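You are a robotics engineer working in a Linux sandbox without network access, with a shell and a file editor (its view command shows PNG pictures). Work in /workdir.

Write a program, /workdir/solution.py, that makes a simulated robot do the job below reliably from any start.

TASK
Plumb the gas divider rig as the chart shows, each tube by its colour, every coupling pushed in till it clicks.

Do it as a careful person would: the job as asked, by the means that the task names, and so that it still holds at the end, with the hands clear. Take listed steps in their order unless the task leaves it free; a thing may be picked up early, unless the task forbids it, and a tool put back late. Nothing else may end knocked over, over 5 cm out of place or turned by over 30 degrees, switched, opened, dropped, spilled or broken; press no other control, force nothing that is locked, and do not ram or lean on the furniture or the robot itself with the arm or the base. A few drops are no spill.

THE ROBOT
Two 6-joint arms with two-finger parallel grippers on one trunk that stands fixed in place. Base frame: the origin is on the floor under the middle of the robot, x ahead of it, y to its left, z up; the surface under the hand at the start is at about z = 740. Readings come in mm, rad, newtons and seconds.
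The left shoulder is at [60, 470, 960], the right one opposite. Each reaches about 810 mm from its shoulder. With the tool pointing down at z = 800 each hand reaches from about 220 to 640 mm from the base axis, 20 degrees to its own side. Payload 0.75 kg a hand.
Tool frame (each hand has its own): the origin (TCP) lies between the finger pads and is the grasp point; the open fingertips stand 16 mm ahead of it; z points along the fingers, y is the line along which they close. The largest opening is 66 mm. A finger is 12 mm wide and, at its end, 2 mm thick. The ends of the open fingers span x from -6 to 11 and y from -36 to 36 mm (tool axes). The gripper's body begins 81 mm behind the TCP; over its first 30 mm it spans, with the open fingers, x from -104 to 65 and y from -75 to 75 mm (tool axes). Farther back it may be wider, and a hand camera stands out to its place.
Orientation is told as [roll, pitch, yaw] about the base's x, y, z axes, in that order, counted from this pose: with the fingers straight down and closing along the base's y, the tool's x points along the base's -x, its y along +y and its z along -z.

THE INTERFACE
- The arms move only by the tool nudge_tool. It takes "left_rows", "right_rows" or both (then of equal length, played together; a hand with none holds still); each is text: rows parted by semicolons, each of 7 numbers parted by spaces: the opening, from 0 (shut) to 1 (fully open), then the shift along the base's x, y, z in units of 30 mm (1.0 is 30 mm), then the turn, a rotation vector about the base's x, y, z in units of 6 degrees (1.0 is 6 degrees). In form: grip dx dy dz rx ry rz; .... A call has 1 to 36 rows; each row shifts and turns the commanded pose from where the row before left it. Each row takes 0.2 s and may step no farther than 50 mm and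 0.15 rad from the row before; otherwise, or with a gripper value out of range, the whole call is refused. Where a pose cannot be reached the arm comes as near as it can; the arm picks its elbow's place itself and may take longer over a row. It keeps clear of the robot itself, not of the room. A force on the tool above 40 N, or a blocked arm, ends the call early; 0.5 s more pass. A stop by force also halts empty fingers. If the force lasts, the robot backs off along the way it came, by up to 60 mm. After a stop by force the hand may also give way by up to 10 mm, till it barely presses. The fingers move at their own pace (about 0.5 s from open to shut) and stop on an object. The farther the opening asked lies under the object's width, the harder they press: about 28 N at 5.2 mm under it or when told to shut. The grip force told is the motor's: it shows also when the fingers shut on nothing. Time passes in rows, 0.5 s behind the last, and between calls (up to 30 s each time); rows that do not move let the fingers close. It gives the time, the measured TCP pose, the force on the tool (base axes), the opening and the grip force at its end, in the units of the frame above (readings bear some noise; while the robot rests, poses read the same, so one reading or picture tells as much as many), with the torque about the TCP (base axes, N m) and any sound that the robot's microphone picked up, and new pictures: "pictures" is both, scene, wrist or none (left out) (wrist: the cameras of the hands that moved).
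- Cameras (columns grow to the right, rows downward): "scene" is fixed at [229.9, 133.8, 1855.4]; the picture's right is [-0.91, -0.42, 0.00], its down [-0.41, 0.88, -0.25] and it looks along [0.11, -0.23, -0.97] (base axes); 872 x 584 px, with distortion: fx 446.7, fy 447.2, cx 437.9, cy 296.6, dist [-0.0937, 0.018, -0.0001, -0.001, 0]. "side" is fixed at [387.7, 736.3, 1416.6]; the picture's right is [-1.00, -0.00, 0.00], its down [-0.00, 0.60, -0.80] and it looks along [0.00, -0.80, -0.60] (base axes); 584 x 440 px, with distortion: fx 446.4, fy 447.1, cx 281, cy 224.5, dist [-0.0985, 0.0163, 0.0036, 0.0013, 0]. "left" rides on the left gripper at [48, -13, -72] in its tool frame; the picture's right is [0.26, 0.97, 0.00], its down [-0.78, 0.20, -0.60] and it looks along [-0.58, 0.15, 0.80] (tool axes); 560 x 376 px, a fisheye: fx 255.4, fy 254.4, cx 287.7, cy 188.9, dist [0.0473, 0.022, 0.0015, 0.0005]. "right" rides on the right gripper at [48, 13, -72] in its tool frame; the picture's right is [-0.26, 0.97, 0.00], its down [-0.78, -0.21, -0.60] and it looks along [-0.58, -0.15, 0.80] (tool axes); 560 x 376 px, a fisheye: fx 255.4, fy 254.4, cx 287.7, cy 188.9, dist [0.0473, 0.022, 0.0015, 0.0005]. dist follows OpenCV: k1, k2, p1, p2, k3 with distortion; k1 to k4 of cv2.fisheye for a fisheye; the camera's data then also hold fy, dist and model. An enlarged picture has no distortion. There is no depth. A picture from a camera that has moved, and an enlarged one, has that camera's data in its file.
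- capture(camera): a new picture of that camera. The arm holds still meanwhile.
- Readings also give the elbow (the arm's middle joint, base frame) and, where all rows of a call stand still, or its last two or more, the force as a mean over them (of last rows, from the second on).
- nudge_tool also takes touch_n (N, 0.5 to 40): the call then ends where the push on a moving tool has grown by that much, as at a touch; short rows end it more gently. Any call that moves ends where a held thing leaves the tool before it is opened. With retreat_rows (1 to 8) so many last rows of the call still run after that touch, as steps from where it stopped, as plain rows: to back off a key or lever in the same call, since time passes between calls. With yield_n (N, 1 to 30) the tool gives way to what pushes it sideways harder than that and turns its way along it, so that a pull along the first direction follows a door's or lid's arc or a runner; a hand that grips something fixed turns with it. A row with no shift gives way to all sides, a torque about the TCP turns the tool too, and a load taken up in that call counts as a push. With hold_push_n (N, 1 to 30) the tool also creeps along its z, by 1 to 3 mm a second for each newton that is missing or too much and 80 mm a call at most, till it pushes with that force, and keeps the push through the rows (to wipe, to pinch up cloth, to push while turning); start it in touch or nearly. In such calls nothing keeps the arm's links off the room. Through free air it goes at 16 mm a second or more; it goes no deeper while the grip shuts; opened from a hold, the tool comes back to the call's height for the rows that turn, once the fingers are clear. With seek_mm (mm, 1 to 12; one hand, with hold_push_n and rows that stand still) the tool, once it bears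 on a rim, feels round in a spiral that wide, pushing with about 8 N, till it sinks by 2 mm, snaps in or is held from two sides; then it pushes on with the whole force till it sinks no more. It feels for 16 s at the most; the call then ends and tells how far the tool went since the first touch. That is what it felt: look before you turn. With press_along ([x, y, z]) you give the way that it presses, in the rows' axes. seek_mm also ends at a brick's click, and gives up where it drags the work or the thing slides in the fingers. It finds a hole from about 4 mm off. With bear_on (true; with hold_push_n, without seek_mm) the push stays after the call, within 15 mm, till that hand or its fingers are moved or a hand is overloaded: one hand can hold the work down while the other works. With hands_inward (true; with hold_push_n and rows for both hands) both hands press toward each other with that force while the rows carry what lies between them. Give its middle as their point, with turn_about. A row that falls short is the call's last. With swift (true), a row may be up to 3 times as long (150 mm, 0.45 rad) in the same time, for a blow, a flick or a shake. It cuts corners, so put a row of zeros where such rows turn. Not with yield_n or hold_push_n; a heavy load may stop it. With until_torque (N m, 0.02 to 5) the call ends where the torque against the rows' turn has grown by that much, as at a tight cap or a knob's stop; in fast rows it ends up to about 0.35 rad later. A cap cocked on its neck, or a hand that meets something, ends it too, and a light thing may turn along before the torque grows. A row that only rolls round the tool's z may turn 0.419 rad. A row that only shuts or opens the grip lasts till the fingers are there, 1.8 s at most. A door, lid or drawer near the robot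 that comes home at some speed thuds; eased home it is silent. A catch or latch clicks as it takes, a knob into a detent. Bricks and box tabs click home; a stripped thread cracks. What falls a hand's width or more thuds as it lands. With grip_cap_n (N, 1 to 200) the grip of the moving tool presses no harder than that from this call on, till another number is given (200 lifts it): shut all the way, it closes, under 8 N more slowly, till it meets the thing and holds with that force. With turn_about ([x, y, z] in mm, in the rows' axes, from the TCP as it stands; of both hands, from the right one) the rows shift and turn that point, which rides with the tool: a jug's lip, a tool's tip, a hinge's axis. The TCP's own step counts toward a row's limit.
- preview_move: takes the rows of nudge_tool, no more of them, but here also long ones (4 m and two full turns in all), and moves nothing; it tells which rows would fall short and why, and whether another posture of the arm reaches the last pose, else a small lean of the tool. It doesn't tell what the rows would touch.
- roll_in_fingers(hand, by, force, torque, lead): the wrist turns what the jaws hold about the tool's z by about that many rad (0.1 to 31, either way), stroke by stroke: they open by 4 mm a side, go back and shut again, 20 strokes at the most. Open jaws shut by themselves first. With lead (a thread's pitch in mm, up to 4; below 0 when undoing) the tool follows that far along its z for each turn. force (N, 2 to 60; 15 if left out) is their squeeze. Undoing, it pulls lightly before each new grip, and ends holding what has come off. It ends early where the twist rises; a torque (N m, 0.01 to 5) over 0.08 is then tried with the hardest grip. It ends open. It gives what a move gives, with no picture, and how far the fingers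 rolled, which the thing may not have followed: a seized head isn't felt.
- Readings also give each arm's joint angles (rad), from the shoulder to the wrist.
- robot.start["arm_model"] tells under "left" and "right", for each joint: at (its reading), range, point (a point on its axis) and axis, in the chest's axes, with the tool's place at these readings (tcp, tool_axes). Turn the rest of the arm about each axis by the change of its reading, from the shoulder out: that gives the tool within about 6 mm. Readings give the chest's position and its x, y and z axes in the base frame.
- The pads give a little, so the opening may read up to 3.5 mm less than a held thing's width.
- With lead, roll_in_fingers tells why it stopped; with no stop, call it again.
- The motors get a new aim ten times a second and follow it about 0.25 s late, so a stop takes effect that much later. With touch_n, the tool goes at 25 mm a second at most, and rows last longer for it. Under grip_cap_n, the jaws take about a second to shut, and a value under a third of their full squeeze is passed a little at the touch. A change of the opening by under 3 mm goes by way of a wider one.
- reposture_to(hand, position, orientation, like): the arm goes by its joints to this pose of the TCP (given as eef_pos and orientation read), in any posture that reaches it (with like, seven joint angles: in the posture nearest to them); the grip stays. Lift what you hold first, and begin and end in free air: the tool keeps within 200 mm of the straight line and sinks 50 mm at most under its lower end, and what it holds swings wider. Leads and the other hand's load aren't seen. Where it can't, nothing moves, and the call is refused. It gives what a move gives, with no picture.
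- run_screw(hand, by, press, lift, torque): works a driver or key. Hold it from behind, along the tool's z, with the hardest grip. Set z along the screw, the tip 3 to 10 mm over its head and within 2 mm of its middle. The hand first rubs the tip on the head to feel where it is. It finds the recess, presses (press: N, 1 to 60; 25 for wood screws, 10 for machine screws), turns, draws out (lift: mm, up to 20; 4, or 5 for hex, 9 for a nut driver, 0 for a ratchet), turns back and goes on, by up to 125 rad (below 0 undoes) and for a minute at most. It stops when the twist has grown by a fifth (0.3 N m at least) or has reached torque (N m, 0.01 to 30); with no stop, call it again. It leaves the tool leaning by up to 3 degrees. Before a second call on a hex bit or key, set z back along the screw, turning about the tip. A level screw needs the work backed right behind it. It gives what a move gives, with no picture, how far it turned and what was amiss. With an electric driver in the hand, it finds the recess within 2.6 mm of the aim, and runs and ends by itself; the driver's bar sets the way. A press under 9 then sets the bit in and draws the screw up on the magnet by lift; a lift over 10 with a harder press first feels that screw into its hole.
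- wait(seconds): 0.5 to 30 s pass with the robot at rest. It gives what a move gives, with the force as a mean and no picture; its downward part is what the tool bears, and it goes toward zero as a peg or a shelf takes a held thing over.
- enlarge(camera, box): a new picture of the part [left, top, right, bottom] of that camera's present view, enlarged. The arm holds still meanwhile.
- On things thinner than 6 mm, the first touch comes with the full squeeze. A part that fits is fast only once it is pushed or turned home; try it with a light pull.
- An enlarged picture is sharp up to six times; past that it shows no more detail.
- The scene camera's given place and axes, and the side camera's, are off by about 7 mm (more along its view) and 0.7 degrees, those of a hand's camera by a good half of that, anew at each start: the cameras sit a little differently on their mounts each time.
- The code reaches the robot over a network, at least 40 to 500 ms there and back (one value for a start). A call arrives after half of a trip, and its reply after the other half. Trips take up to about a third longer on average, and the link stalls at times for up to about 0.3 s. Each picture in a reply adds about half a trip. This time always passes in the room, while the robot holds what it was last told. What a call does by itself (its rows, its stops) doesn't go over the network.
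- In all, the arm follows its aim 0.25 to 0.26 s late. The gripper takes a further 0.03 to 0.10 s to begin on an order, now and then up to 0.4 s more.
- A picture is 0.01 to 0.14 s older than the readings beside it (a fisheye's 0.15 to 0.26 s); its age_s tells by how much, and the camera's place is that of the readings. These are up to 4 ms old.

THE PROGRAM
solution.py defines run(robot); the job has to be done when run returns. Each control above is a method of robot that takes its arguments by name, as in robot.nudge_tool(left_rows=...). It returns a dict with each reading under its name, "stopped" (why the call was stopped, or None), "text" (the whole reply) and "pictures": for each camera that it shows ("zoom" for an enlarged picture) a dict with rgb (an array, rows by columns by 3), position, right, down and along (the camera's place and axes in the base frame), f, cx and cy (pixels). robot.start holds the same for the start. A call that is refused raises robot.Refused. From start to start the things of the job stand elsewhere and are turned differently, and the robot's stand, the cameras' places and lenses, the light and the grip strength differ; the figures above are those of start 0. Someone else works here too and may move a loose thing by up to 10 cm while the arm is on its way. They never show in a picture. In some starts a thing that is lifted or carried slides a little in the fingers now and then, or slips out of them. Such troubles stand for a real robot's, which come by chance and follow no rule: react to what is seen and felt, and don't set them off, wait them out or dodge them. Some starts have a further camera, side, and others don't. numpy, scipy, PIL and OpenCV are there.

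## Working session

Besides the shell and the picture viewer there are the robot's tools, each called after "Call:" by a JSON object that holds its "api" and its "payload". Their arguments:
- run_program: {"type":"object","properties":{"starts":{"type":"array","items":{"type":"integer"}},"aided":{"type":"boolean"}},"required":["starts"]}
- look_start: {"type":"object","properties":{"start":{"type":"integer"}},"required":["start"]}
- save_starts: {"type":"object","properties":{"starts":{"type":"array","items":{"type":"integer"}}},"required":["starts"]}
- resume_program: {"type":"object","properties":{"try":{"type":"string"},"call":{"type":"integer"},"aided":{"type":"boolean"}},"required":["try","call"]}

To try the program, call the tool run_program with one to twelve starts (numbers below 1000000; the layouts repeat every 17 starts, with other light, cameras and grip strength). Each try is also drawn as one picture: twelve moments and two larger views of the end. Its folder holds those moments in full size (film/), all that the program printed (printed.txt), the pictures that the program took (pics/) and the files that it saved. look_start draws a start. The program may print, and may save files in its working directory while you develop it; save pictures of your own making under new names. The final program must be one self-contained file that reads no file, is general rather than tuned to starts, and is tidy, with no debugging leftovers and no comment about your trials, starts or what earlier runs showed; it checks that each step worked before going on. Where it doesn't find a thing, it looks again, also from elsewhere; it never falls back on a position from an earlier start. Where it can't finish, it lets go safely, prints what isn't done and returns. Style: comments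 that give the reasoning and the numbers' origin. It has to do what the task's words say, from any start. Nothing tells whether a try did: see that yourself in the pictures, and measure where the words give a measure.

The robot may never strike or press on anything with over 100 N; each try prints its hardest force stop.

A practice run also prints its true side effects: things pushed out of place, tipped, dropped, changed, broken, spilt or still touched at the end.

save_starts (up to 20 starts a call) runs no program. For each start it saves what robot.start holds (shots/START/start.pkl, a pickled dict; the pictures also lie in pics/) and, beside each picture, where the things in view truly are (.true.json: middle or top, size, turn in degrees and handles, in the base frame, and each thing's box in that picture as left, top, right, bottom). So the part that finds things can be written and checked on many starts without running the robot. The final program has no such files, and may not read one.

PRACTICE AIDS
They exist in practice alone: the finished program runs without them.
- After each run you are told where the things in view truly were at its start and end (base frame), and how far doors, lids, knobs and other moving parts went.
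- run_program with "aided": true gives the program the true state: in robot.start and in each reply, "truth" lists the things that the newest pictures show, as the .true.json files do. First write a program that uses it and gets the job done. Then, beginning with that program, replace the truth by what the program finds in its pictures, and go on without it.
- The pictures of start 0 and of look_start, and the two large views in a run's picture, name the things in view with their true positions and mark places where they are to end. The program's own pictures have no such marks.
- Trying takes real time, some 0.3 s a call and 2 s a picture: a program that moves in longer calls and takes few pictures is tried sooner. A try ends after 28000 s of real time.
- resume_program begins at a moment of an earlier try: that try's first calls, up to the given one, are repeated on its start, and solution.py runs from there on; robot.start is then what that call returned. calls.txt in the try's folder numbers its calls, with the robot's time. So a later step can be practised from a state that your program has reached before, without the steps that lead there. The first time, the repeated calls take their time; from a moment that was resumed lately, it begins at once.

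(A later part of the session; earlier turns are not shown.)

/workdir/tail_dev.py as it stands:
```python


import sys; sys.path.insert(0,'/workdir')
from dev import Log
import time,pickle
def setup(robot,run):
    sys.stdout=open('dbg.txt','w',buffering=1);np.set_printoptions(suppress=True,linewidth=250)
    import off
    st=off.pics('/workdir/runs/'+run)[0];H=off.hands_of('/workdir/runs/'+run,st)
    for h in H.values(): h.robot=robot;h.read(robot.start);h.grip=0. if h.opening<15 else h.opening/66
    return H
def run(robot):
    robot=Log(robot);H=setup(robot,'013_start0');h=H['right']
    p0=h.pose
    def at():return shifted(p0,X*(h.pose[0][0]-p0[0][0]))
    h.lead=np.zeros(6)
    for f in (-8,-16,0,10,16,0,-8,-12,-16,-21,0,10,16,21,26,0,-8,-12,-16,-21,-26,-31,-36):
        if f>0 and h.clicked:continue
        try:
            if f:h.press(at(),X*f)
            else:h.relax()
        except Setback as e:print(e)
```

```bash
cd /workdir; cat src/e_bench.py src/f_plan.py
```

```text
# ---------------------------------------------------------------------------------------------------------------
# The map of the bench

LEAST_MATCH = 300           # see best_match: a coupling scores over 400, a tangle of tubes under 280


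class Coupling:
    def __init__(self, colour, x):
        self.colour, self.x = colour, x
        self.pose = lying_pose(x)
        self.middle = self.pose[0]

    def spine(self):
        """Points along its axis, each with the radius there."""
        return np.array([[*to_world(self.pose, X * s), radius] for low, high, radius in (COLLAR, BODY, STEM)
                         for s in np.arange(low + 2, high, 3)])

    def port(self):
        """The port that it sticks in, if any."""
        gaps = np.linalg.norm(PORTS - to_world(self.pose, X * BODY[1]), axis=1)
        return int(gaps.argmin()) if gaps.min() < 14 else None


def seated(colour, port):
    return Coupling(colour, np.r_[PORTS[port] - X * BODY[1], 0, 0])


def in_front(points):
    """Whether points lie over the strip of bench before the rig."""
    return (points[..., 0] < -3) & (points[..., 0] > -380) & (abs(points[..., 1] - PORTS[:, 1].mean()) < 650)


def tube_mask(view, colour):
    return (view.verdict(colour) > 0).astype(np.uint8)


def near_views(views, point, count=3, least=0.3):
    """The views that show the surroundings of a point most fully and from nearest."""
    around = point + grid([-24, 0, 24], [-12, 0, 12], [0])
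    worth = [sample(view.seen, view.project(around), 0).mean() ** 2 * view.scale(point) for view in views]
    return [views[i] for i in np.argsort(worth)[::-1][:count] if worth[i] > least]


def thick_spots(views, colour):
    """Places at which all views show this colour much thicker than a tube, the surest first.

    Each comes as two points on one line of sight: that on the bench, and that on which the views agree best.
    """
    depths = [cv2.distanceTransform(cv2.morphologyEx(tube_mask(view, colour), cv2.MORPH_CLOSE, np.ones((3, 3))),
                                    cv2.DIST_L2, 5) for view in views]
    heights = np.arange(LYING, 52, 2.0)
    spots = []
    for view, depth in zip(views, depths):
        pixels = np.argwhere(depth > 2)[:, ::-1]
        core = np.zeros(depth.shape, np.uint8)
        core[depth > 2] = depth[depth > 2] > 4.3 * view.scale(view.at_height(pixels, LYING)) + 0.5
        for pixel in cv2.connectedComponentsWithStats(core)[3][1:]:
            points = view.at_height(pixel, heights[:, None])
            thickness, weight = np.zeros(len(points)), np.full(len(points), 0.3)
            for other, other_depth in zip(views, depths):
                at, scale = other.project(points), other.scale(points)
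                counts = abs(sample(other.verdict(colour), at, 0)) * scale ** 2
                thickness += counts * np.minimum(sample(other_depth, at, 0) / scale, BODY[2])
                weight += counts
            sureness = np.where(in_front(points), thickness / weight - 0.01 * heights, 0)
            if sureness.max() > 3:
                spots.append((sureness.max(), points[[0, sureness.argmax()]]))
    return [points for _, points in sorted(spots, key=lambda spot: -spot[0])]


def match_spot(views, colour, spot):
    """The coupling that best explains a thick spot, as (parameters, agreement)."""
    lying = spot[2] < LYING + 5
    steps = [2.5, 2.5, 0, 7 * DEG, 0] if lying else [2.5, 2.5, 2.5, 7 * DEG, 9 * DEG]
    around = np.array([0, -6, 6])       # a half hidden coupling has its spot off its middle
    trials = grid(spot[0] + around, spot[1] + around, spot[2:], np.arange(-180, 180, 20) * DEG,
                  [0] if lying else np.array([0, -30, 30]) * DEG)
    x = best_match(views[:2], colour, lying_pose, trials, 2.5)[0]
    # Only collar, tube and stem tell the ends apart, so both ways round get their full fit.
    either_way = x, np.r_[x[:3], wrap(x[3] + np.pi), -x[4]]
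    return max((refine_match(views, colour, lying_pose, y, steps) for y in either_way), key=lambda match: match[1])


def sits_in(views, colour, port):
    """Whether the views show a coupling of this colour home in this port; None if they don't show the place."""
    home = seated(colour, port)
    near = near_views(views, home.middle, 2, 0.8)
    if not near:
        return None
    x, score = refine_match(near, colour, lying_pose, home.x, [3, 1.5, 0, 0, 0])
    print('      seat', colour, port, (x - home.x)[:2].round(1), round(score), len(near))  #D
    return score > LEAST_MATCH and home.x[0] - x[0] < 5


def find_couplings(views, colour, known):
    """The couplings of a colour that the views show besides the known ones; there are two in all."""
    found, tried = [], [coupling.middle for coupling in known]
    for on_bench, spot in thick_spots(views, colour) if len(known) < 2 else []:
        near = near_views(views, spot)
        if near and len(tried) < 6 and all(np.linalg.norm(spot - other) > 13 for other in tried):
            tried.append(spot)
            match = match_spot(near, colour, on_bench)
            if spot[2] > LYING + 5:
                # A single view hardly tells the height, so a raised coupling has to fit clearly better.
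                raised = match_spot(near, colour, spot)
                match = raised if raised[1] > 1.2 * match[1] else match
            found.append(match)
            print('      spot', colour, spot.round(1), found[-1][0][:3].round(1), (found[-1][0][3:] / DEG).round(), round(found[-1][1]), len(near))  #D
    best = list(known)
    for x, score in sorted(found, key=lambda match: -match[1]):
        if score > LEAST_MATCH and all(np.linalg.norm(x[:3] - other.middle) > 12 for other in best):
            best.append(Coupling(colour, x))
    return best[len(known):2]


def trace_tube(views, colour, couplings):
    """Points along a tube: those on one view's lines of sight to it that no other view shows to be empty."""
    verdicts, lines = [], []
    for view in views:
        own = tube_mask(view, colour)
        verdict = cv2.dilate(view.verdict(colour).astype(np.float32), np.ones((3, 3)))
        depth = cv2.GaussianBlur(cv2.distanceTransform(own, cv2.DIST_L2, 5), (0, 0), 0.8)
        pixels = np.argwhere((own > 0) & (depth > cv2.dilate(depth, np.ones((3, 3))) - 0.25))[::2, ::-1]
        for coupling in couplings:
            pixels = pixels[part_in_sight(view, coupling.pose, pixels, [(-18, 17, 10), (14, 31, 6)]) < 0]
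        verdicts.append(verdict)
        lines.append(view.at_height(pixels, np.arange(TUBE_RADIUS, 60, 2.0)[:, None, None]))
    points = np.concatenate(lines, 1)
    points = points[:, in_front(points).any(0)]
    # Views that show a point with less than 0.6 pixels to the mm lose a tube in their blur and have no vote.
    votes = np.array([sample(verdict, view.project(points), 0) * (view.scale(points) > 0.6)
                      for view, verdict in zip(views, verdicts)])
    support = np.where(in_front(points) & (votes.min(0) > -0.5), (votes > 0.5).sum(0), 0)
    # Of the heights along one line of sight that most views agree with, take the mean; the bench, if it is among them.
    best = (support == support.max(0)) & (support >= 2)
    best[0] |= (support[0] == 1) & ~best.any(0)
    best[1:] &= ~best[0]
    keep = best.any(0)
    return (points * best[..., None]).sum(0)[keep] / best.sum(0)[keep, None]


class BenchMap:
    """The couplings and tubes that some views of the bench show."""

    def __init__(self, views, plugged):
        self.views = views
        self.couplings = [seated(colour, port) for colour in CHART for port in CHART[colour] if port in plugged]
        self.loose = [coupling for colour in CHART for coupling in find_couplings(views, colour, self.of(colour))]
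        self.couplings += self.loose
        self.tubes = {colour: trace_tube(views, colour, self.of(colour)) for colour in HUES}

    def of(self, colour):
        return [coupling for coupling in self.couplings if coupling.colour == colour]

    def partner(self, coupling):
        return next((other for other in self.of(coupling.colour) if other is not coupling), None)

    def others(self, coupling):
        """What else lies about, as two arrays of x, y, z and radius: the tubes, and the other couplings."""
        own = self.tubes[coupling.colour]
        local = to_local(coupling.pose, own)
        # Right beside a coupling, its own colour is its own blur.
        tubes = [own[(abs(local[:, 1]) > 12) | (abs(local[:, 0]) > 40)]]
        tubes += [points for colour, points in self.tubes.items() if colour != coupling.colour]
        spines = [other.spine() for other in self.couplings if other is not coupling]
        return np.insert(np.vstack(tubes), 3, TUBE_RADIUS, axis=1), np.vstack(spines + [np.zeros((0, 4))])


def side_room(coupling, shift, things):
    """The free width to the left and right of a coupling's axis, at any height, where the fingertips come down."""
    local = to_local((coupling.middle, heading(coupling.x[3])), things[:, :3])
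    beside = (local[:, 0] > shift - 11) & (local[:, 0] < shift + 10)
    # The second nearest point counts, as a single one may be a stray.
    return np.array([np.sort(np.r_[(abs(local[:, 1]) - things[:, 3])[beside & (side * local[:, 1] > 0)], 50, 50])[1]
                     for side in (1, -1)])

# ---------------------------------------------------------------------------------------------------------------
# Planning

# How the fingers come down round a coupling: how crowded it is there (0 to 3), the pads' shift along its axis, the
# distances of the left and right fingertip from that axis, and their height over the bench.
Jaws = namedtuple('Jaws', 'crowding shift sides height')
# One pick and carry.  held: see held_pose; twist: how far the closing jaws turn the coupling on the bench; goal: the
# coupling's pose at the end, in the port or, if port is None, on the bench.
Move = namedtuple('Move', 'cost hand held twist goal port')


def choose_jaws(bench, coupling):
    things = np.vstack(bench.others(coupling))
    options = []
    for shift in (-2, -7):              # behind the middle, so that the fingers stay off the panel
        room = side_room(coupling, shift, things)
        crowding = np.interp(room.min(), [4, 7, 12, 18], [3, 1.2, 0.4, 0]) - 0.02 * (shift + 2)
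        # Each fingertip aims at the middle of its gap.  Where there is no gap, it stays above the tube.
        sides = ((room + BODY[2] - 2) / 2).clip(BODY[2] + 1.5, PICK_OPENING / 2)
        options.append(Jaws(crowding, shift, sides, -1.0 if room.min() > 11 else 3.0))
    return min(options, key=lambda jaws: jaws.crowding)


def holding(tilt, shift, skew=0.0):
    """The parameters (see held_pose) of a coupling whose axis runs through the pads' middle."""
    return np.r_[PAD - shift * hand_axes(skew, tilt)[0], tilt, skew]


def tool_at(pose, held, twist=0.0):
    """The tool's pose when the coupling that it holds has this pose."""
    return compose((pose[0], rotation(Z * twist) @ pose[1]), invert(held_pose(held)))


def posture_cost(hand, pose, limit):
    strain = hand.strain(hand.inverse(pose))
    return 2 * strain ** 2 if strain < limit and clearance(pose) >= 0 else np.inf


def pick_cost(hand, pose, held, jaws, limit):
    """The cost of the best posture for a pick, and its twist.  Twisting needs room on both sides."""
    twists = (0, -10, 10, -20, 20) if jaws.sides.min() >= PICK_OPENING / 2 else (0,)
    return min((posture_cost(hand, tool_at(pose, held, twist * DEG), limit) + (twist / 30) ** 2, twist * DEG)
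               for twist in twists)


def cheapest(moves):
    return min((move for move in moves if np.isfinite(move.cost)), key=lambda move: move.cost, default=None)


def port_moves(hands, port, shift, limit):
    """For each hand and tilt, the best way to stand at a port.

    A stretched arm reads 30 N of mere friction, near its force stop; rolling the hand toward the shoulder bends it.
    """
    moves = []
    for hand, tilt in itertools.product(hands, range(20, 46, 5)):
        held = holding(tilt * DEG, shift)
        goals = {roll: (PORTS[port] - X * BODY[1], heading(0, 0, -hand.side * roll * DEG)) for roll in range(0, 26, 5)}
        moves.append(cheapest(Move(posture_cost(hand, tool_at(goal, held), limit) + roll / 250 + abs(tilt - 30) / 200,
                                   hand, held, 0.0, goal, port) for roll, goal in goals.items()))
    return [move for move in moves if move]


def direct_move(moves, pose, jaws, limit):
    """The best of these moves for a coupling that lies at this pose, or None."""
    picks = [pick_cost(move.hand, pose, move.held, jaws, limit) for move in moves]
    return cheapest(move._replace(cost=move.cost + cost, twist=twist) for move, (cost, twist) in zip(moves, picks))


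def tube_curve(one, other):
    """Roughly how a tube lies between couplings at two poses: the cubic of its length that leaves both straight."""
    t = np.linspace(0, 1, 50)[:, None]
    weights = np.hstack([(1 - t) ** 3, 3 * t * (1 - t) ** 2, 3 * t * t * (1 - t), t ** 3])
    for handle in range(20, 340, 10):
        ends = np.outer([COLLAR[0], COLLAR[0] - handle], X)
        curve = weights @ np.vstack([to_world(one, ends), to_world(other, ends[::-1])])
        if np.linalg.norm(np.diff(curve, axis=0), axis=1).sum() > TUBE_LENGTH:
            break
    return curve


def in_the_way(bench, coupling, port):
    """The other loose couplings that this one's tube would come to lie over if it were plugged in now."""
    goal, partner = seated(coupling.colour, port).pose, bench.partner(coupling)
    lane = to_world(goal, np.outer(np.arange(-80, 15, 8), X))
    curve = np.vstack([lane, tube_curve(goal, partner.pose)]) if partner else lane
    return [other for other in bench.loose if other is not coupling
            and np.linalg.norm(((lane if other is partner else curve) - other.middle)[:, :2], axis=1).min() < 22]


def parking_move(hands, bench, coupling, port, limit):
    """A move to the nearest free place on the bench from where a hand can take the coupling to its port, or None."""
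    jaws, partner = choose_jaws(bench, coupling), bench.partner(coupling)
    onward = port_moves(hands, port, -2, limit)
    picks = []
    for hand, tilt, skew in itertools.product(hands, (0, 15, 30, 45), (0, np.pi)):
        held = holding(tilt * DEG, jaws.shift, skew)
        picks.append(direct_move([Move(abs(tilt - 15) / 200 + skew, hand, held, 0.0, None, None)], coupling.pose, jaws, limit))
    spots = grid(np.arange(-190, -69, 20), np.arange(PORTS[-1, 1] - 60, 70, 10), [LYING], np.array([0, -30, 30, -60, 60]) * DEG, [0])
    # In the way are the other tubes and couplings, and the lanes before all ports but the coupling's own.
    things = [points for colour, points in bench.tubes.items() if colour != coupling.colour]
    things += [other.spine()[:, :3] for other in bench.couplings if other is not coupling]
    things.append(grid(np.arange(-150, 0, 10), np.delete(PORTS[:, 1], port), [0]))
    room = cKDTree(np.vstack(things)[:, :2]).query(spots[:, :2], 2)[0][:, 1]
    costs = np.linalg.norm(spots[:, :3] - coupling.middle, axis=1) / 100 + abs(spots[:, 3]) + (36 - room).clip(0) / 6
    if partner:
        side = 1 if port == CHART[coupling.colour][0] else -1
        costs += (np.linalg.norm(spots[:, :3] - partner.middle, axis=1) - 0.7 * TUBE_LENGTH).clip(0) / 20
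        costs += 2 * (side * (spots[:, 1] - partner.middle[1]) < 30)
    for spot in spots[np.argsort(costs)]:
        goal = lying_pose(spot)
        move = cheapest(pick._replace(cost=pick.cost + posture_cost(pick.hand, tool_at(goal, pick.held), limit), goal=goal)
                        for pick in picks if pick)
        # A coupling that is let go creeps a little, so the next move must be possible with some to spare.
        if move and direct_move(onward, goal, jaws._replace(sides=np.zeros(2)), 0.7 * limit):
            return move
    return None


def plan(hands, bench, plugged, tries):
    """The coupling to move next, the port that it is meant for, and the move."""
    options = []
    for coupling in bench.loose:
        left, right = CHART[coupling.colour]
        jaws, partner = choose_jaws(bench, coupling), bench.partner(coupling)
        for port, other_port, side in ((left, right, 1), (right, left, -1)):
            if port in plugged:
                continue
            move = direct_move(port_moves(hands, port, jaws.shift, 0.55), coupling.pose, jaws, 0.7)
            blockers = in_the_way(bench, coupling, port)
            cost = (move.cost if move else 1.2) + jaws.crowding + 2 * len(blockers) + 0.7 * tries['failed', port]
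            if other_port in plugged:
                # A tube that spans far runs nearly taut across the ports in between, so those come first.
                bars = PORTS[left, 1] - PORTS[right, 1] > 0.6 * TUBE_LENGTH and set(range(left + 1, right)) - plugged
                cost += 20 if bars else -0.5
            elif partner:
                # The left end goes to the left port, and the ends neither cross nor drag each other on the way.
                spread = side * (PORTS[port, 1] - partner.middle[1])
                cost += 5 * (side * (coupling.middle[1] - partner.middle[1]) < 0)
                cost += np.interp(spread, [0, 50, 0.6 * TUBE_LENGTH, TUBE_LENGTH], [3, 0, 0, 2])
            options.append((cost, coupling, port, move, blockers))
    for cost, coupling, port, move, blockers in sorted(options, key=lambda option: option[0])[:5]:  #D
        print('   option %.2f' % cost, coupling.colour, coupling.middle.round(), port, move and (move.hand.name, round(move.cost, 2)), choose_jaws(bench, coupling).crowding.round(2), [b.colour for b in blockers])  #D
    for limit in (0.55, 1.0):
        for _, coupling, port, move, blockers in sorted(options, key=lambda option: option[0]):
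            # What lies in the way is put aside first, and a covered coupling is drawn out; each only once.
            for other in blockers + [coupling] * int(choose_jaws(bench, coupling).crowding > 2):
                other_port = min((o for o in options if o[1] is other), key=lambda option: option[0])[2]
                aside = not tries['parked', other_port] and parking_move(hands, bench, other, other_port, limit)
                if aside:
                    return other, other_port, aside
            if limit == 1.0:
                jaws = choose_jaws(bench, coupling)
                move = direct_move(port_moves(hands, port, jaws.shift, limit), coupling.pose, jaws, limit)
            move = move or parking_move(hands, bench, coupling, port, limit)
            if move:
                return coupling, port, move
    raise Setback('no loose coupling is in sight and in reach')
```

```bash
cd /workdir; cat src/g_skills.py src/h_job.py
```

```text
# ---------------------------------------------------------------------------------------------------------------
# Handling a coupling

CARRY = 66.0                # a carried coupling passes over the plugged ones, whose tops are at 47 mm
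STAND_OFF = 73.0            # and this far from the panels its stem passes behind their collars
HOME = STEM[1] - STEM[0]    # how deep the stem is in the port at the click
EDGE_REACHES = np.array([3, 1.5, 0.8, 0.5])


def fingertip_height(pose, opening):
    return to_world(pose, grid(FINGER[0, 1:3], [-opening / 2, opening / 2], FINGER[0, :1]))[:, 2].min()


def lower(hand, pose, heights):
    """Comes down on a pose in stages, each of which makes up for what the one before fell short."""
    for height in heights:
        hand.move(shifted(pose, Z * height), pace=15)
    for _ in range(3):
        hand.move(pose, pace=8, touching=True)
        miss = hand.pose[0] - pose[0]
        if np.linalg.norm(miss[:2]) < 3.5 and miss[2] < 1.8:
            return


def pick(hand, coupling, move, jaws):
    """Checks from close by where the coupling lies, and shuts the fingers on its body."""
    def grasp_pose(x):
        pose = lying_pose(x)
        tool = tool_at(shifted(pose, pose[1][:, 1] * (jaws.sides[0] - jaws.sides[1]) / 2), move.held, move.twist)
        rise = jaws.height - fingertip_height(tool, jaws.sides.sum())
        return shifted(tool, Z * (rise if x[2] < LYING + 6 else max(rise, -2)))

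    hand.grip = jaws.sides.sum() / FULL_OPENING
    tool = grasp_pose(coupling.x)
    hand.travel(shifted(tool, 15 * tool[1][:, 0] * [1, 1, 0] + Z * (CARRY - LYING)), rest=2)
    view = hand.zoom(coupling.middle + grid([-42, 42], [-42, 42], [0]))
    x, score = refine_match([view], coupling.colour, lying_pose, coupling.x, [3, 3, 0, 6 * DEG, 0])
    if score < LEAST_MATCH:
        raise Setback('the %s coupling no longer lies where it was seen' % coupling.colour)
    x, found = fit_outline(coupling_outline(view, lying_pose, view.seen), view.tint(HUES[coupling.colour]), x,
                           np.array([5, 5, 2, 8 * DEG, 3 * DEG]), view.scale(x[:3]) * EDGE_REACHES, 0.04)
    print('  lying', x[:3].round(1), (x[3:] / DEG).round(1), 'moved', (x - coupling.x)[:3].round(1), round(score), found.mean().round(2))  #D
    if found.mean() < 0.4:
        raise Setback("the %s coupling's outline isn't clear" % coupling.colour)
    lower(hand, grasp_pose(x), (20,))
    hand.set_grip(0)
    print('  closed', hand.opening)  #D
    # The body is 14.6 mm thick and the pads give by 1 to 3.5 mm; more means that a tube is caught too.
    if not 2 * BODY[2] - 3.5 < hand.opening < 2 * BODY[2]:
        width = hand.opening
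        hand.set_grip(jaws.sides.sum())
        raise Setback('the fingers shut to %.1f mm on the %s coupling' % (width, coupling.colour))


def carry(hand, held, pose):
    """Draws the held coupling back from the panels, out of a port if need be, raises it and takes it to a pose."""
    middle = to_world(hand.pose, held[:3])
    back, up = X * min(0, -STAND_OFF - middle[0]), Z * max(5, to_world(pose, held[:3])[2] - middle[2])
    via = [shifted(hand.pose, 0.7 * back + 0.3 * up * (middle[2] < 20)), shifted(hand.pose, back + up)]
    # The arm follows late and cuts corners: the pose that is given twice lets it get up before it sets off.
    hand.travel(pose, via + via[-1:], rest=0)


def let_go(hand, opening=PICK_OPENING):
    """Opens the fingers and draws them up and back, along themselves and then straight up."""
    hand.relax()
    hand.set_grip(max(opening, hand.opening))
    pose = hand.pose
    away = Z * 10 - 20 * pose[1][:, 2]
    hand.move(shifted(pose, away), shifted(pose, 1.5 * away + Z * max(10, 40 - pose[0][2])), pace=20, rest=0)


def park(hand, move):
    """Lays the held coupling down at the move's goal.  On a short way it stays low, to slip out from under tubes."""
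    pose = tool_at(move.goal, move.held)
    height = CARRY if np.linalg.norm(pose[0] - hand.pose[0]) > 60 else LYING + 10
    carry(hand, move.held, shifted(pose, Z * (height - LYING)))
    lower(hand, pose, (10,))
    let_go(hand, 24)


def sight(hand, colour, held, port):
    """Measures in one enlarged picture how the coupling sits in the fingers and where the port is."""
    around = to_world(compose(hand.pose, held_pose(held)), grid([-26, 28], [-11, 11], [-11, 11]))
    view = hand.zoom(np.vstack([around, port + grid([0], [-19, 19], [-19, 19])]))

    def pose_of(x):
        return compose(view.tool, held_pose(x))

    start, score = refine_match([view], colour, pose_of, held, [3, 0, 3, 8 * DEG, 0])
    outline = coupling_outline(view, pose_of, view.beyond_fingers([-hand.side]))
    fits = [fit_outline(outline, view.tint(HUES[colour]), x, np.array([4, 0.4, 3, 8 * DEG, 1.5 * DEG]),
                        view.scale(pose_of(x)[0]) * EDGE_REACHES, 0.04, x * [1, 0, 1, 1, 0]) for x in (held, start)]
    held, found = max(fits, key=lambda fit: fit[1].mean())
    print('  held', [(f[0][:3].round(1), (f[0][3:] / DEG).round(1), f[1].mean().round(2)) for f in fits], start[:3].round(1), round(start[3] / DEG), round(score))  #D
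    if found.mean() < 0.4:
        raise Setback("the %s coupling doesn't show properly in the fingers" % colour)
    parts = [(COLLAR[0], BODY[1] + 0.5, BODY[2] + 0.2), (STEM[0], STEM[1] + 0.5, STEM[2] + 0.5)]
    middle, count = fit_port(view, port, lambda pixels: part_in_sight(view, pose_of(held), pixels, parts) >= 0)
    print('  port', (middle - port).round(1), count)  #D
    return held, middle if count >= 15 else None


def plug(hand, colour, move):
    """Aims the held coupling at its port and pushes it in till it clicks."""
    held, port = move.held, PORTS[move.port]

    def at(depth):
        return tool_at((port + X * (depth - STEM[1]), move.goal[1]), held)

    def tip():
        return to_world(compose(hand.pose, held_pose(held)), X * STEM[1]) - port

    carry(hand, held, shifted(at(STEM[1] - STAND_OFF), Z * (CARRY - port[2])))
    for _ in range(3):
        seen = False
        for gap in (24, 13):
            hand.move(at(-gap), pace=15, rest=2)
            held, middle = sight(hand, colour, held, PORTS[move.port])
            if middle is not None:
                port, seen = middle, True
            if clearance(at(HOME)) < -4.5 or hand.strain(hand.inverse(at(HOME))) > 1.1:
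                raise Setback('the %s coupling has slid too far in the fingers' % colour)
        if not seen:
            continue
        for gap in (6, 4, 3):
            hand.move(at(-gap), pace=8)
            print('  tip', tip().round(1))  #D
            if np.linalg.norm(tip()[1:]) < 1.8:
                break
        hand.clicked = False
        try:
            # The first 8 mm go freely; then seal and latch take about 15 N.
            hand.move(at(7), pace=4, touching=True)
            print('  enter', tip().round(1))  #D
            if tip()[0] > 2:
                port = port + tip() * [0, 0.5, 0.5]
            for force in (10, 16, 21, 26, 31, 36):
                hand.press(at(tip()[0]), X * force)
                if hand.clicked or tip()[0] < 3:
                    break
        except Setback as setback:
            print('While pushing,', setback)
        hand.relax()
        if hand.clicked:
            print('  home', tip().round(1))  #D
            return let_go(hand)
    hand.move(at(-24), pace=10)
    raise Setback("the %s coupling doesn't click in %s" % (colour, PORT_NAMES[move.port]))


def free_hand(hand):
    """After a setback: lays down what the hand still holds, and brings it up from the bench."""
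    if hand.grip == 0 and hand.opening > 2 * TUBE_RADIUS - 2:
        pose = shifted(hand.pose, X * min(0, -STAND_OFF - hand.pose[0][0]))
        try:
            hand.move(pose, pace=10)
            lower(hand, shifted(pose, Z * (2 - fingertip_height(pose, hand.opening))), (12,))
        except Setback as setback:
            print('While laying down,', setback)
    if hand.pose[0][2] < CARRY - 10 or hand.grip == 0:
        let_go(hand, 24)


# ---------------------------------------------------------------------------------------------------------------
# The job

class Job:
    # Where the hands look down from: 130 mm apart and staggered, so that each spot shows in two or three views from
    # different sides.  The second row, nearer the robot, is for when a coupling isn't found.
    STATIONS = [(-80 - 75 * (k % 2), 60 - 130 * k) for k in range(8)]
    SECOND_ROW = [(-260 + 50 * (k % 2), 125 - 130 * k) for k in range(9)]

    def __init__(self, robot):
        self.robot = robot
        self.hands = [Hand(robot, name) for name in ('left', 'right')]
        self.active = self.hands[0]
        self.views = {}                 # by station, as long as nothing near it has been moved
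        self.plugged = set()
        self.tries = Counter()

    def use(self, hand):
        self.hands[hand is self.hands[0]].stand_aside()
        self.active = hand
        return hand

    def calibrate(self):
        for hand in self.hands:
            hand.mount, found = fit_mount(View(hand, self.robot.start['pictures'][hand.name]))
            print('mount', hand.mount[0].round(1), found)  #D
        for hand in self.hands:
            Survey(self.use(hand)).run()
            self.look([station for station in self.STATIONS if self.hand_for(station) is hand])
        import pickle; pickle.dump({h.name: (h.offsets, h.mount, h.shoulder) for h in self.hands}, open('cal.pkl', 'wb'))  #D

    def hand_for(self, station):
        return min(self.hands, key=lambda hand: abs(self.hands[0].shoulder[0][1] - self.hands[0].told_shoulder[1]
                                                    + hand.told_shoulder[1] - station[1]))

    def look(self, stations):
        """Takes the views that are missing from these stations."""
        for hand in sorted(self.hands, key=lambda hand: hand is not self.active):
            own = sorted((s for s in stations if s not in self.views and self.hand_for(s) is hand), key=lambda s: s[1])
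            if own and hand.pose[0][1] > (own[0][1] + own[-1][1]) / 2:
                own.reverse()
            for station in own:
                # Far from its shoulder the hand leans, to keep the elbow bent.
                poses = [(np.r_[station, 160], hand_axes(-hand.side * 15 * DEG, tilt * DEG, -hand.side * roll * DEG))
                         for tilt, roll in ((8, 0), (8, 10), (10, 20), (15, 30), (25, 35))]
                pose = min(poses, key=lambda pose: max(0.5, hand.strain(hand.inverse(pose))))
                if hand.strain(hand.inverse(pose)) < 1:
                    self.views[station] = self.use(hand).look_from(pose)

    def map_bench(self):
        """Maps the bench.  If a coupling is missing, it looks again everywhere, and then from other places too."""
        for attempt in range(3):
            if attempt == 1:
                self.views.clear()
            self.look(self.STATIONS + self.SECOND_ROW * (attempt == 2))
            views = list(self.views.values())
            for colour, port in ((colour, port) for colour in CHART for port in CHART[colour] if port in self.plugged):
                if sits_in(views, colour, port) is False:
                    print('The %s coupling is not seen in %s any more.' % (colour, PORT_NAMES[port]))
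            bench = BenchMap(views, self.plugged)
            if len(bench.couplings) == len(PORTS):
                break
        import off; cv2.imwrite('map%03d.png' % self.robot.n, off.drawmap(bench, 1.0))  #D
        return bench

    def step(self):
        """Moves one coupling: into its port, or to a better place on the bench."""
        bench = self.map_bench()
        coupling, port, move = plan(self.hands, bench, self.plugged, self.tries)
        jaws = choose_jaws(bench, coupling)
        print('STEP', self.robot.n, coupling.colour, coupling.middle.round(), round(coupling.x[3] / DEG), '->', port, 'park %s %d' % (move.goal[0].round(), np.arctan2(move.goal[1][1, 0], move.goal[1][0, 0]) / DEG) if move.port is None else '', move.hand.name, (move.held[3:] / DEG).round(), round(move.twist / DEG), round(move.cost, 2), jaws.shift, jaws.sides.round(1), jaws.height, flush=True)  #D
        swept = [move.goal[0][1]] + [end.middle[1] for end in bench.of(coupling.colour)]
        self.views = {station: view for station, view in self.views.items()
                      if not min(swept) - 200 < station[1] < max(swept) + 200}
        hand = self.use(move.hand)
        try:
            pick(hand, coupling, move, jaws)
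            if move.port is None:
                park(hand, move)
                self.tries['parked', port] += 1
            else:
                plug(hand, coupling.colour, move)
                self.plugged.add(port)
                print('The %s tube has clicked into %s.' % (coupling.colour, PORT_NAMES[port]))
        except Setback:
            self.tries['failed', port] += 1
            raise

    def run(self):
        self.calibrate()
        for _ in range(30):
            if len(self.plugged) == len(PORTS):
                break
            try:
                self.step()
            except Setback as setback:
                print('Setback:', setback)
                self.tries['setbacks'] += 1
                free_hand(self.active)
                if self.tries['setbacks'] > 5:
                    break
        self.map_bench()
        for hand in self.hands:
            hand.stand_aside()


def run(robot):
    import sys; sys.path.insert(0, '/workdir'); from dev import Log; out = sys.stdout; sys.stdout = open('dbg.txt', 'w', buffering=1); np.set_printoptions(suppress=True, linewidth=250, legacy='1.25'); robot = Log(robot)  #D
    job = Job(robot)
    job.run()
    print(sorted(job.plugged), dict(job.tries), file=out)  #D
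```

```bash
cd /workdir; cat core.py tail_dev.py | diff - solution.py && echo same; cat dev.py; cat off.py; cat t8.py t10.py; cat sum.sh sh.sh ed.py
```

```text
same
import numpy as np, pickle
from scipy.spatial.transform import Rotation as Rot
R0=np.diag([-1.,1,-1])
class Log:
    """wraps robot, logs every reply (without rgb)"""
    def __init__(s,robot):
        s._r=robot; s.start=robot.start; s.Refused=robot.Refused; s.n=0
        s._f=open('log.pkl','wb'); s._put('start',{},robot.start)
    def _put(s,name,kw,r):
        q=dict(r); q['pictures']={c:{k:v for k,v in p.items() if k!='rgb'} for c,p in r.get('pictures',{}).items()}
        pickle.dump((s.n,name,kw,q),s._f); s._f.flush()
    def __getattr__(s,name):
        f=getattr(s._r,name)
        def g(**kw):
            s.n+=1
            r=f(**kw); s._put(name,kw,r); return r
        return g
def load(run):
    out=[]
    with open(run+'/log.pkl','rb') as f:
        while True:
            try: out.append(pickle.load(f))
            except EOFError: break
    return out
def pose(r,h):
    return np.array(r[h+'_eef_pos']), Rot.from_euler('xyz',r[h+'_orientation']).as_matrix()@R0
def toolR(yaw,tilt,roll=0):
    return Rot.from_euler('z',yaw,degrees=True).as_matrix()@Rot.from_euler('x',roll,degrees=True).as_matrix()@Rot.from_euler('y',-tilt,degrees=True).as_matrix()@R0
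class Arm:
    def __init__(s,robot,h):
        s.r=robot;s.h=h;s.p,s.R=pose(robot.start,h);s.g=1.
    def go(s,p,R=None,g=None,still=1,step=35,**kw):
        p=np.array(p,float); R=s.R if R is None else R
        if g is not None:s.g=g
        d=p-s.p; w=Rot.from_matrix(R@s.R.T).as_rotvec()
        n=int(max(1,np.ceil(np.linalg.norm(d)/step),np.ceil(np.linalg.norm(w)/.12)))
        row=lambda d,w:' '.join('%.5f'%x for x in [s.g,*(d/30),*(np.degrees(w)/6)])
        rows=[row(d/n,w/n)]*n+[row(d*0,w*0)]*still
        r=s.r.nudge_tool(**{s.h+'_rows':';'.join(rows)},**kw)
        s.p,s.R=p,R
        mp,mR=pose(r,s.h)
        print(s.r.n,s.h,'cmd',p.round(1),'err',(mp-p).round(1),np.degrees(Rot.from_matrix(mR@R.T).as_rotvec()).round(2),'F',r[s.h+'_ft_force'],'op',r[s.h+'_opening'],r['stopped'],'t',r['time'])
        s.last=r
        return r
J6=[0,1,3,4,5,6]
def rotm(w):
    a=np.linalg.norm(w)
    if a<1e-12: return np.eye(3)
    k=np.asarray(w)/a;K=np.array([[0,-k[2],k[1]],[k[2],0,-k[0]],[-k[1],k[0],0]])
    return np.eye(3)+np.sin(a)*K+(1-np.cos(a))*K@K
def rotv(R): return Rot.from_matrix(R).as_rotvec()
class Kin:
    def __init__(s,start,h):
        m=start['arm_model'][h]; c=np.array(start['chest position']);A=np.array(start['chest axes']).T
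        s.at=np.array(m['at'])[J6]; s.pt=np.array(m['point'])[J6]@A.T+c; s.ax=np.array(m['axis'])[J6]@A.T
        s.ax/=np.linalg.norm(s.ax,axis=1)[:,None]
        s.tcp=A@np.array(m['tcp'])+c; s.R=Rot.from_matrix(A@np.array(m['tool_axes']).T).as_matrix(); s.rng=np.array(m['range'])[J6]
    def fk(s,q,jac=False):
        R=np.eye(3);t=np.zeros(3);P=[];W=[]
        for i in range(6):
            P.append(R@s.pt[i]+t);W.append(R@s.ax[i])
            Q=rotm(s.ax[i]*(q[i]-s.at[i])); t=t+R@(s.pt[i]-Q@s.pt[i]); R=R@Q
        p=R@s.tcp+t
        if jac:
            W=np.array(W);return p,R@s.R,np.vstack([np.cross(W,p-np.array(P)).T,W.T])
        return p,R@s.R
    def ik(s,p,R,q):
        q=np.array(q,float)
        for i in range(30):
            a,B,J=s.fk(q,True); e=np.r_[p-a,rotv(R@B.T)]
            d=np.linalg.solve(J,e); q+=d*min(1,.3/max(1e-9,abs(d).max()))
            if abs(d).max()<1e-7:break
        return q
BAND=np.array([3,15,8,2,5,2])*1e-3
class Arm2:
    def __init__(s,robot,h,off,start=None):
        s.r=robot;s.h=h;s.K=Kin(start or robot.start,h);s.off=np.radians(off);s.g=1.;s.slack=np.zeros(6);s.read(robot.start)
    def read(s,r):
        s.last=r;s.rp,s.rR=pose(r,s.h);s.q=s.K.ik(s.rp,s.rR,np.array(r[s.h+'_joint angles'])[J6]);s.p,s.R=s.K.fk(s.q+s.off)
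    def row(s,d,w): return ' '.join('%.5f'%x for x in [s.g,*(np.array(d)/30),*(np.degrees(w)/6)])
    def raw(s,rows,**kw):
        r=s.r.nudge_tool(**{s.h+'_rows':';'.join(rows)},**kw);s.read(r)
        extra=[k+': '+str(v) for k,v in r.items() if not k.startswith(('left','right','chest')) and k not in('stopped','text','time','pictures','truth')]
        print(s.r.n,s.h,'at',s.p.round(1),'F',r[s.h+'_ft_force'],'op',r[s.h+'_opening'],r[s.h+'_grasp_force'],r['stopped'],'t',r['time'],extra,flush=True)
        return r
    def go(s,p,R,g=None,still=1,step=30,n=1,tol=.5,**kw):
        if g is not None:s.g=g
        for i in range(n):
            qt=s.K.ik(np.array(p,float),R,s.q+s.off)-s.off;dq=qt-s.q
            want=np.where(abs(dq)>6e-4,BAND*np.sign(dq),s.slack);dc=dq+.8*(want-s.slack)
            a,B=s.K.fk(s.q+dc);d=a-s.rp;w=rotv(B@s.rR.T)
            m=int(max(1,np.ceil(np.linalg.norm(d)/step),np.ceil(np.linalg.norm(w)/.12)));q0=s.q
            r=s.raw([s.row(d/m,w/m)]*m+[s.row(d*0,w*0)]*still,**kw)
            mv=s.q-q0;s.slack=np.where(abs(mv)>3e-3,BAND*np.sign(mv),np.clip(s.slack+dc-mv,-BAND,BAND))
            print('     err',(s.p-p).round(1),np.degrees(rotv(s.R@R.T)).round(1))
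            if np.linalg.norm(s.p-p)<tol or r['stopped']:break
        return r
def zoomat(robot,P,cam,X,w):
    d=np.array(X)-P['position'];u=P['cx']+P['f']*(d@P['right'])/(d@P['along']);v=P['cy']+P['f']*(d@P['down'])/(d@P['along']);w=P['f']*w/(d@P['along'])
    return robot.enlarge(camera=cam,box=[int(u-w),int(v-w),int(u+w),int(v+w)])
# offline helpers: rebuild Views of a logged run
import core, glob, json, pickle, cv2, numpy as np, sys
from core import *
from dev import load
from mont import mont
np.set_printoptions(suppress=True,linewidth=200,precision=2)
def loadpic(f):
    d=json.load(open(f[:-4]+'.json')); d['rgb']=cv2.imread(f)[:,:,::-1].copy(); return d
def pics(run):
    lg=load(run);P=[(f,json.load(open(f[:-4]+'.json'))) for f in sorted(glob.glob(run+'/pics/*.png'),key=lambda f:int(f.split('/')[-1].split('_')[0]))];out=[];last=lg[0][3]
    for n,name,kw,r in lg:
        if 'left_eef_pos' in r:last=r
        for c,p in r['pictures'].items():
            for i,(f,j) in enumerate(P):
                if f.endswith(c+'.png') and np.allclose(j['position'],p['position'],atol=.01) and abs(j['f']-p['f'])<.01:
                    out.append((n,kw.get('camera',c),last,f));P.pop(i);break
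    st=dict(lg[0][3]);st['pictures']={c:loadpic(f) for n,c,_,f in out if n==0}
    return st,lg,out
def mkview(arms,p):
    n,c,r,f=p;arms[c].read(r);v=View(arms[c],loadpic(f));v.n=n;v.file=f;return v
def show(v): return np.clip(v.rgb[:,:,::-1]*110/v.level,0,255).astype(np.uint8).copy()
def dots(im,px,col=(255,0,255),r=1):
    for p in px: cv2.circle(im,tuple(int(round(a)) for a in np.clip(p,-1e4,1e4)),r,col,-1)
class Fake:
    def __init__(s,st): s.start=st
def hands_of(run,st,cal=True):
    H={h:Hand(Fake(st),h) for h in('left','right')};rig=None
    if cal:
        c=pickle.load(open(run+'/cal.pkl','rb'))
        for h in H:H[h].offsets,H[h].mount,H[h].shoulder=c[h];H[h].knows_rig=True
    else:
        for h in H:H[h].mount=fit_mount(View(H[h],st['pictures'][h]))[0]
    return H
def truths(lg,upto=1e9):
    T={}
    for l in lg:
        if l[0]>upto:break
        for t in l[3].get('truth',[]):
            if 'coupling' in t['name']:
                a=np.radians(t['yaw']+90);T[(t['name'].split()[0],tuple(t['centre']))]=(np.array(t['centre'])-7*np.array([np.cos(a),np.sin(a),0]),a)
    return T

BGR={'red':(0,0,255),'yellow':(0,200,230),'green':(0,170,0),'blue':(255,80,0),'purple':(200,0,160)}
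def drawmap(b,k=1.5):
    im=np.full((int(340*k),int(1100*k),3),255,np.uint8);px=lambda p:np.c_[(170-p[:,1])*k,(10-p[:,0])*k]
    dots(im,px(PORTS),(0,0,0),5)
    for c,t in b.tubes.items():
        for p,z in zip(px(t),t[:,2]):dots(im,[p],BGR[c],1 if z<8 else 2 if z<20 else 3)
    for c in b.couplings:
        sp=c.spine()
        for p,r in zip(px(sp),sp[:,3]):cv2.circle(im,tuple(p.round().astype(int)),int(r*k),BGR[c.colour],1)
    return im
from off import *
import time
ims=[]
for s in (1,10,11,12,13):
    run='runs/009_start%d'%s
    st,lg,P=pics(run);H=hands_of(run,st);T=truths(lg)
    V=[mkview(H,p) for p in P if p[0]>0];V=[v for v in V if abs(v.tool[0][2]-160)<12 and abs(v.tool[0][0]+145)>22 and v.tool[1][0,2]<.2]
    t=time.time();b=BenchMap(V,());print(s,len(V),'time',time.time()-t)
    org=np.array([560.5 if s!=12 else 510.5,281.7 if s in(1,11,13) else 331.7,740])
    for c in b.couplings:
        k=min((k for k in T if k[0]==c.colour),key=lambda k:np.linalg.norm(T[k][0]-org-c.middle));tu,sp=b.others(c)
        print('   ',c.colour,c.middle+org-T[k][0],((c.x[3]-T[k][1])/DEG).round(),side_room(c,-2,tu),side_room(c,-2,sp))
    ims.append(drawmap(b,1.));print("z",[np.percentile(t[:,2],[25,50,75]) for t in b.tubes.values()])
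    if s==12:cv2.imwrite('v/b.png',mont([show(v) for v in V],3))
cv2.imwrite('v/a.png',mont(ims,1))
from off import *
import time
for s in (1,10,11,12,13):
    run='runs/009_start%d'%s
    st,lg,P=pics(run);H=hands_of(run,st);T=truths(lg)
    V=[mkview(H,p) for p in P if p[0]>0];V=[v for v in V if abs(v.tool[0][2]-160)<12 and abs(v.tool[0][0]+145)>22 and v.tool[1][0,2]<.2]
    b=BenchMap(V,());t=time.time();c,p,m=plan(list(H.values()),b,set(),Counter());print(s,c.colour,c.middle,p,m.hand.name,m.goal[0],m.port,time.time()-t)
    c=min(b.of('red'),key=lambda c:c.middle[1]);t=time.time();m=parking_move(list(H.values()),b,c,4,.55);print('park',m.goal[0],m.held,time.time()-t)
#!/bin/sh
# one line per step
/workdir/sh.sh "$1/dbg.txt" | awk '
/^STEP/{printf "\n%s |",$0;next}
/^ lying/{printf " L%s/%s",$(NF-1),$NF;next}
/^ closed/{printf " c%s",$2;next}
/^ enter/{printf " e%s %s %s",$2,$3,$4;next}
/ press /{printf " p%d",$3;next}
/^ home/{printf " HOME%s",$2;next}
/^(Setback|While|The .* not|Not|NOT)/{printf "\n   !! %s",$0}
END{print ""}'
#!/bin/sh
# compact view of a debug log
sed 's/band \[[^]]*\]//; s/np.float64//g; s/array//g; s/  */ /g; s/\[ /[/g; s/stopped in row \([0-9]*\) ([a-z]* hand): the force on the tool passed its limit at/FSTOP/; s/(the readings are.*measured one//' "$@"
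def edit(f,*pairs):
    p='/workdir/src/'+f;s=open(p).read()
    for a,b in zip(pairs[::2],pairs[1::2]):
        if isinstance(a,tuple):
            i=s.index(a[0]);j=s.index(a[1],i) if a[1] else len(s);s=s[:i]+b+s[j:]
        else:
            assert s.count(a)==1,(f,a,s.count(a));s=s.replace(a,b)
    open(p,'w').write(s)
```

Call:
{"api": "resume_program", "payload": {"try": "013_start0", "call": 38, "aided": true}}

```text
start 0: the program ran to its end; ended at 117 s after 18 calls; force stops 0; side effects: blue tube b is still touched; picture: runs/014_start0/film.png
truly, at the start (base frame, mm): yellow tube middle [294.0, 86.0, 744.0]; yellow coupling middle [407.0, 167.0, 747.0], turned -69.0 degrees; yellow coupling middle [435.0, 91.0, 747.0], turned -74.0 degrees; red tube middle [271.0, 234.0, 743.0]; red coupling middle [393.0, 302.0, 747.0], turned -78.0 degrees; red coupling middle [410.0, 223.0, 747.0], turned -78.0 degrees; blue tube middle [328.0, -10.0, 743.0]; blue coupling middle [467.0, -3.0, 747.0], turned -102.0 degrees; blue coupling middle [448.0, -81.0, 747.0], turned -104.0 degrees; green tube middle [353.0, -384.0, 743.0]; green coupling middle [492.0, -402.0, 747.0], turned -114.0 degrees; green coupling middle [459.0, -476.0, 747.0], turned -114.0 degrees; purple tube middle [326.0, -203.0, 743.0]; purple coupling middle [450.0, -139.0, 747.0], turned -79.0 degrees; purple coupling middle [465.0, -217.0, 747.0], turned -79.0 degrees
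truly, at the end (base frame, mm): yellow tube middle [294.0, 86.0, 744.0]; yellow coupling middle [407.0, 167.0, 747.0], turned -69.0 degrees; yellow coupling middle [435.0, 91.0, 747.0], turned -74.0 degrees; red tube middle [271.0, 234.0, 743.0]; red coupling middle [393.0, 302.0, 747.0], turned -78.0 degrees; red coupling middle [410.0, 223.0, 747.0], turned -78.0 degrees; blue tube middle [369.0, -25.0, 747.0]; blue coupling middle [468.0, -3.0, 747.0], turned -111.0 degrees; blue coupling middle [525.0, -66.0, 773.0], turned -89.0 degrees; green tube middle [353.0, -384.0, 743.0]; green coupling middle [492.0, -402.0, 747.0], turned -114.0 degrees; green coupling middle [459.0, -476.0, 747.0], turned -114.0 degrees; purple tube middle [326.0, -203.0, 743.0]; purple coupling middle [450.0, -139.0, 747.0], turned -79.0 degrees; purple coupling middle [465.0, -217.0, 747.0], turned -79.0 degrees; tubing chart middle [840.0, -115.0, 931.0], turned -88.0 degrees
```

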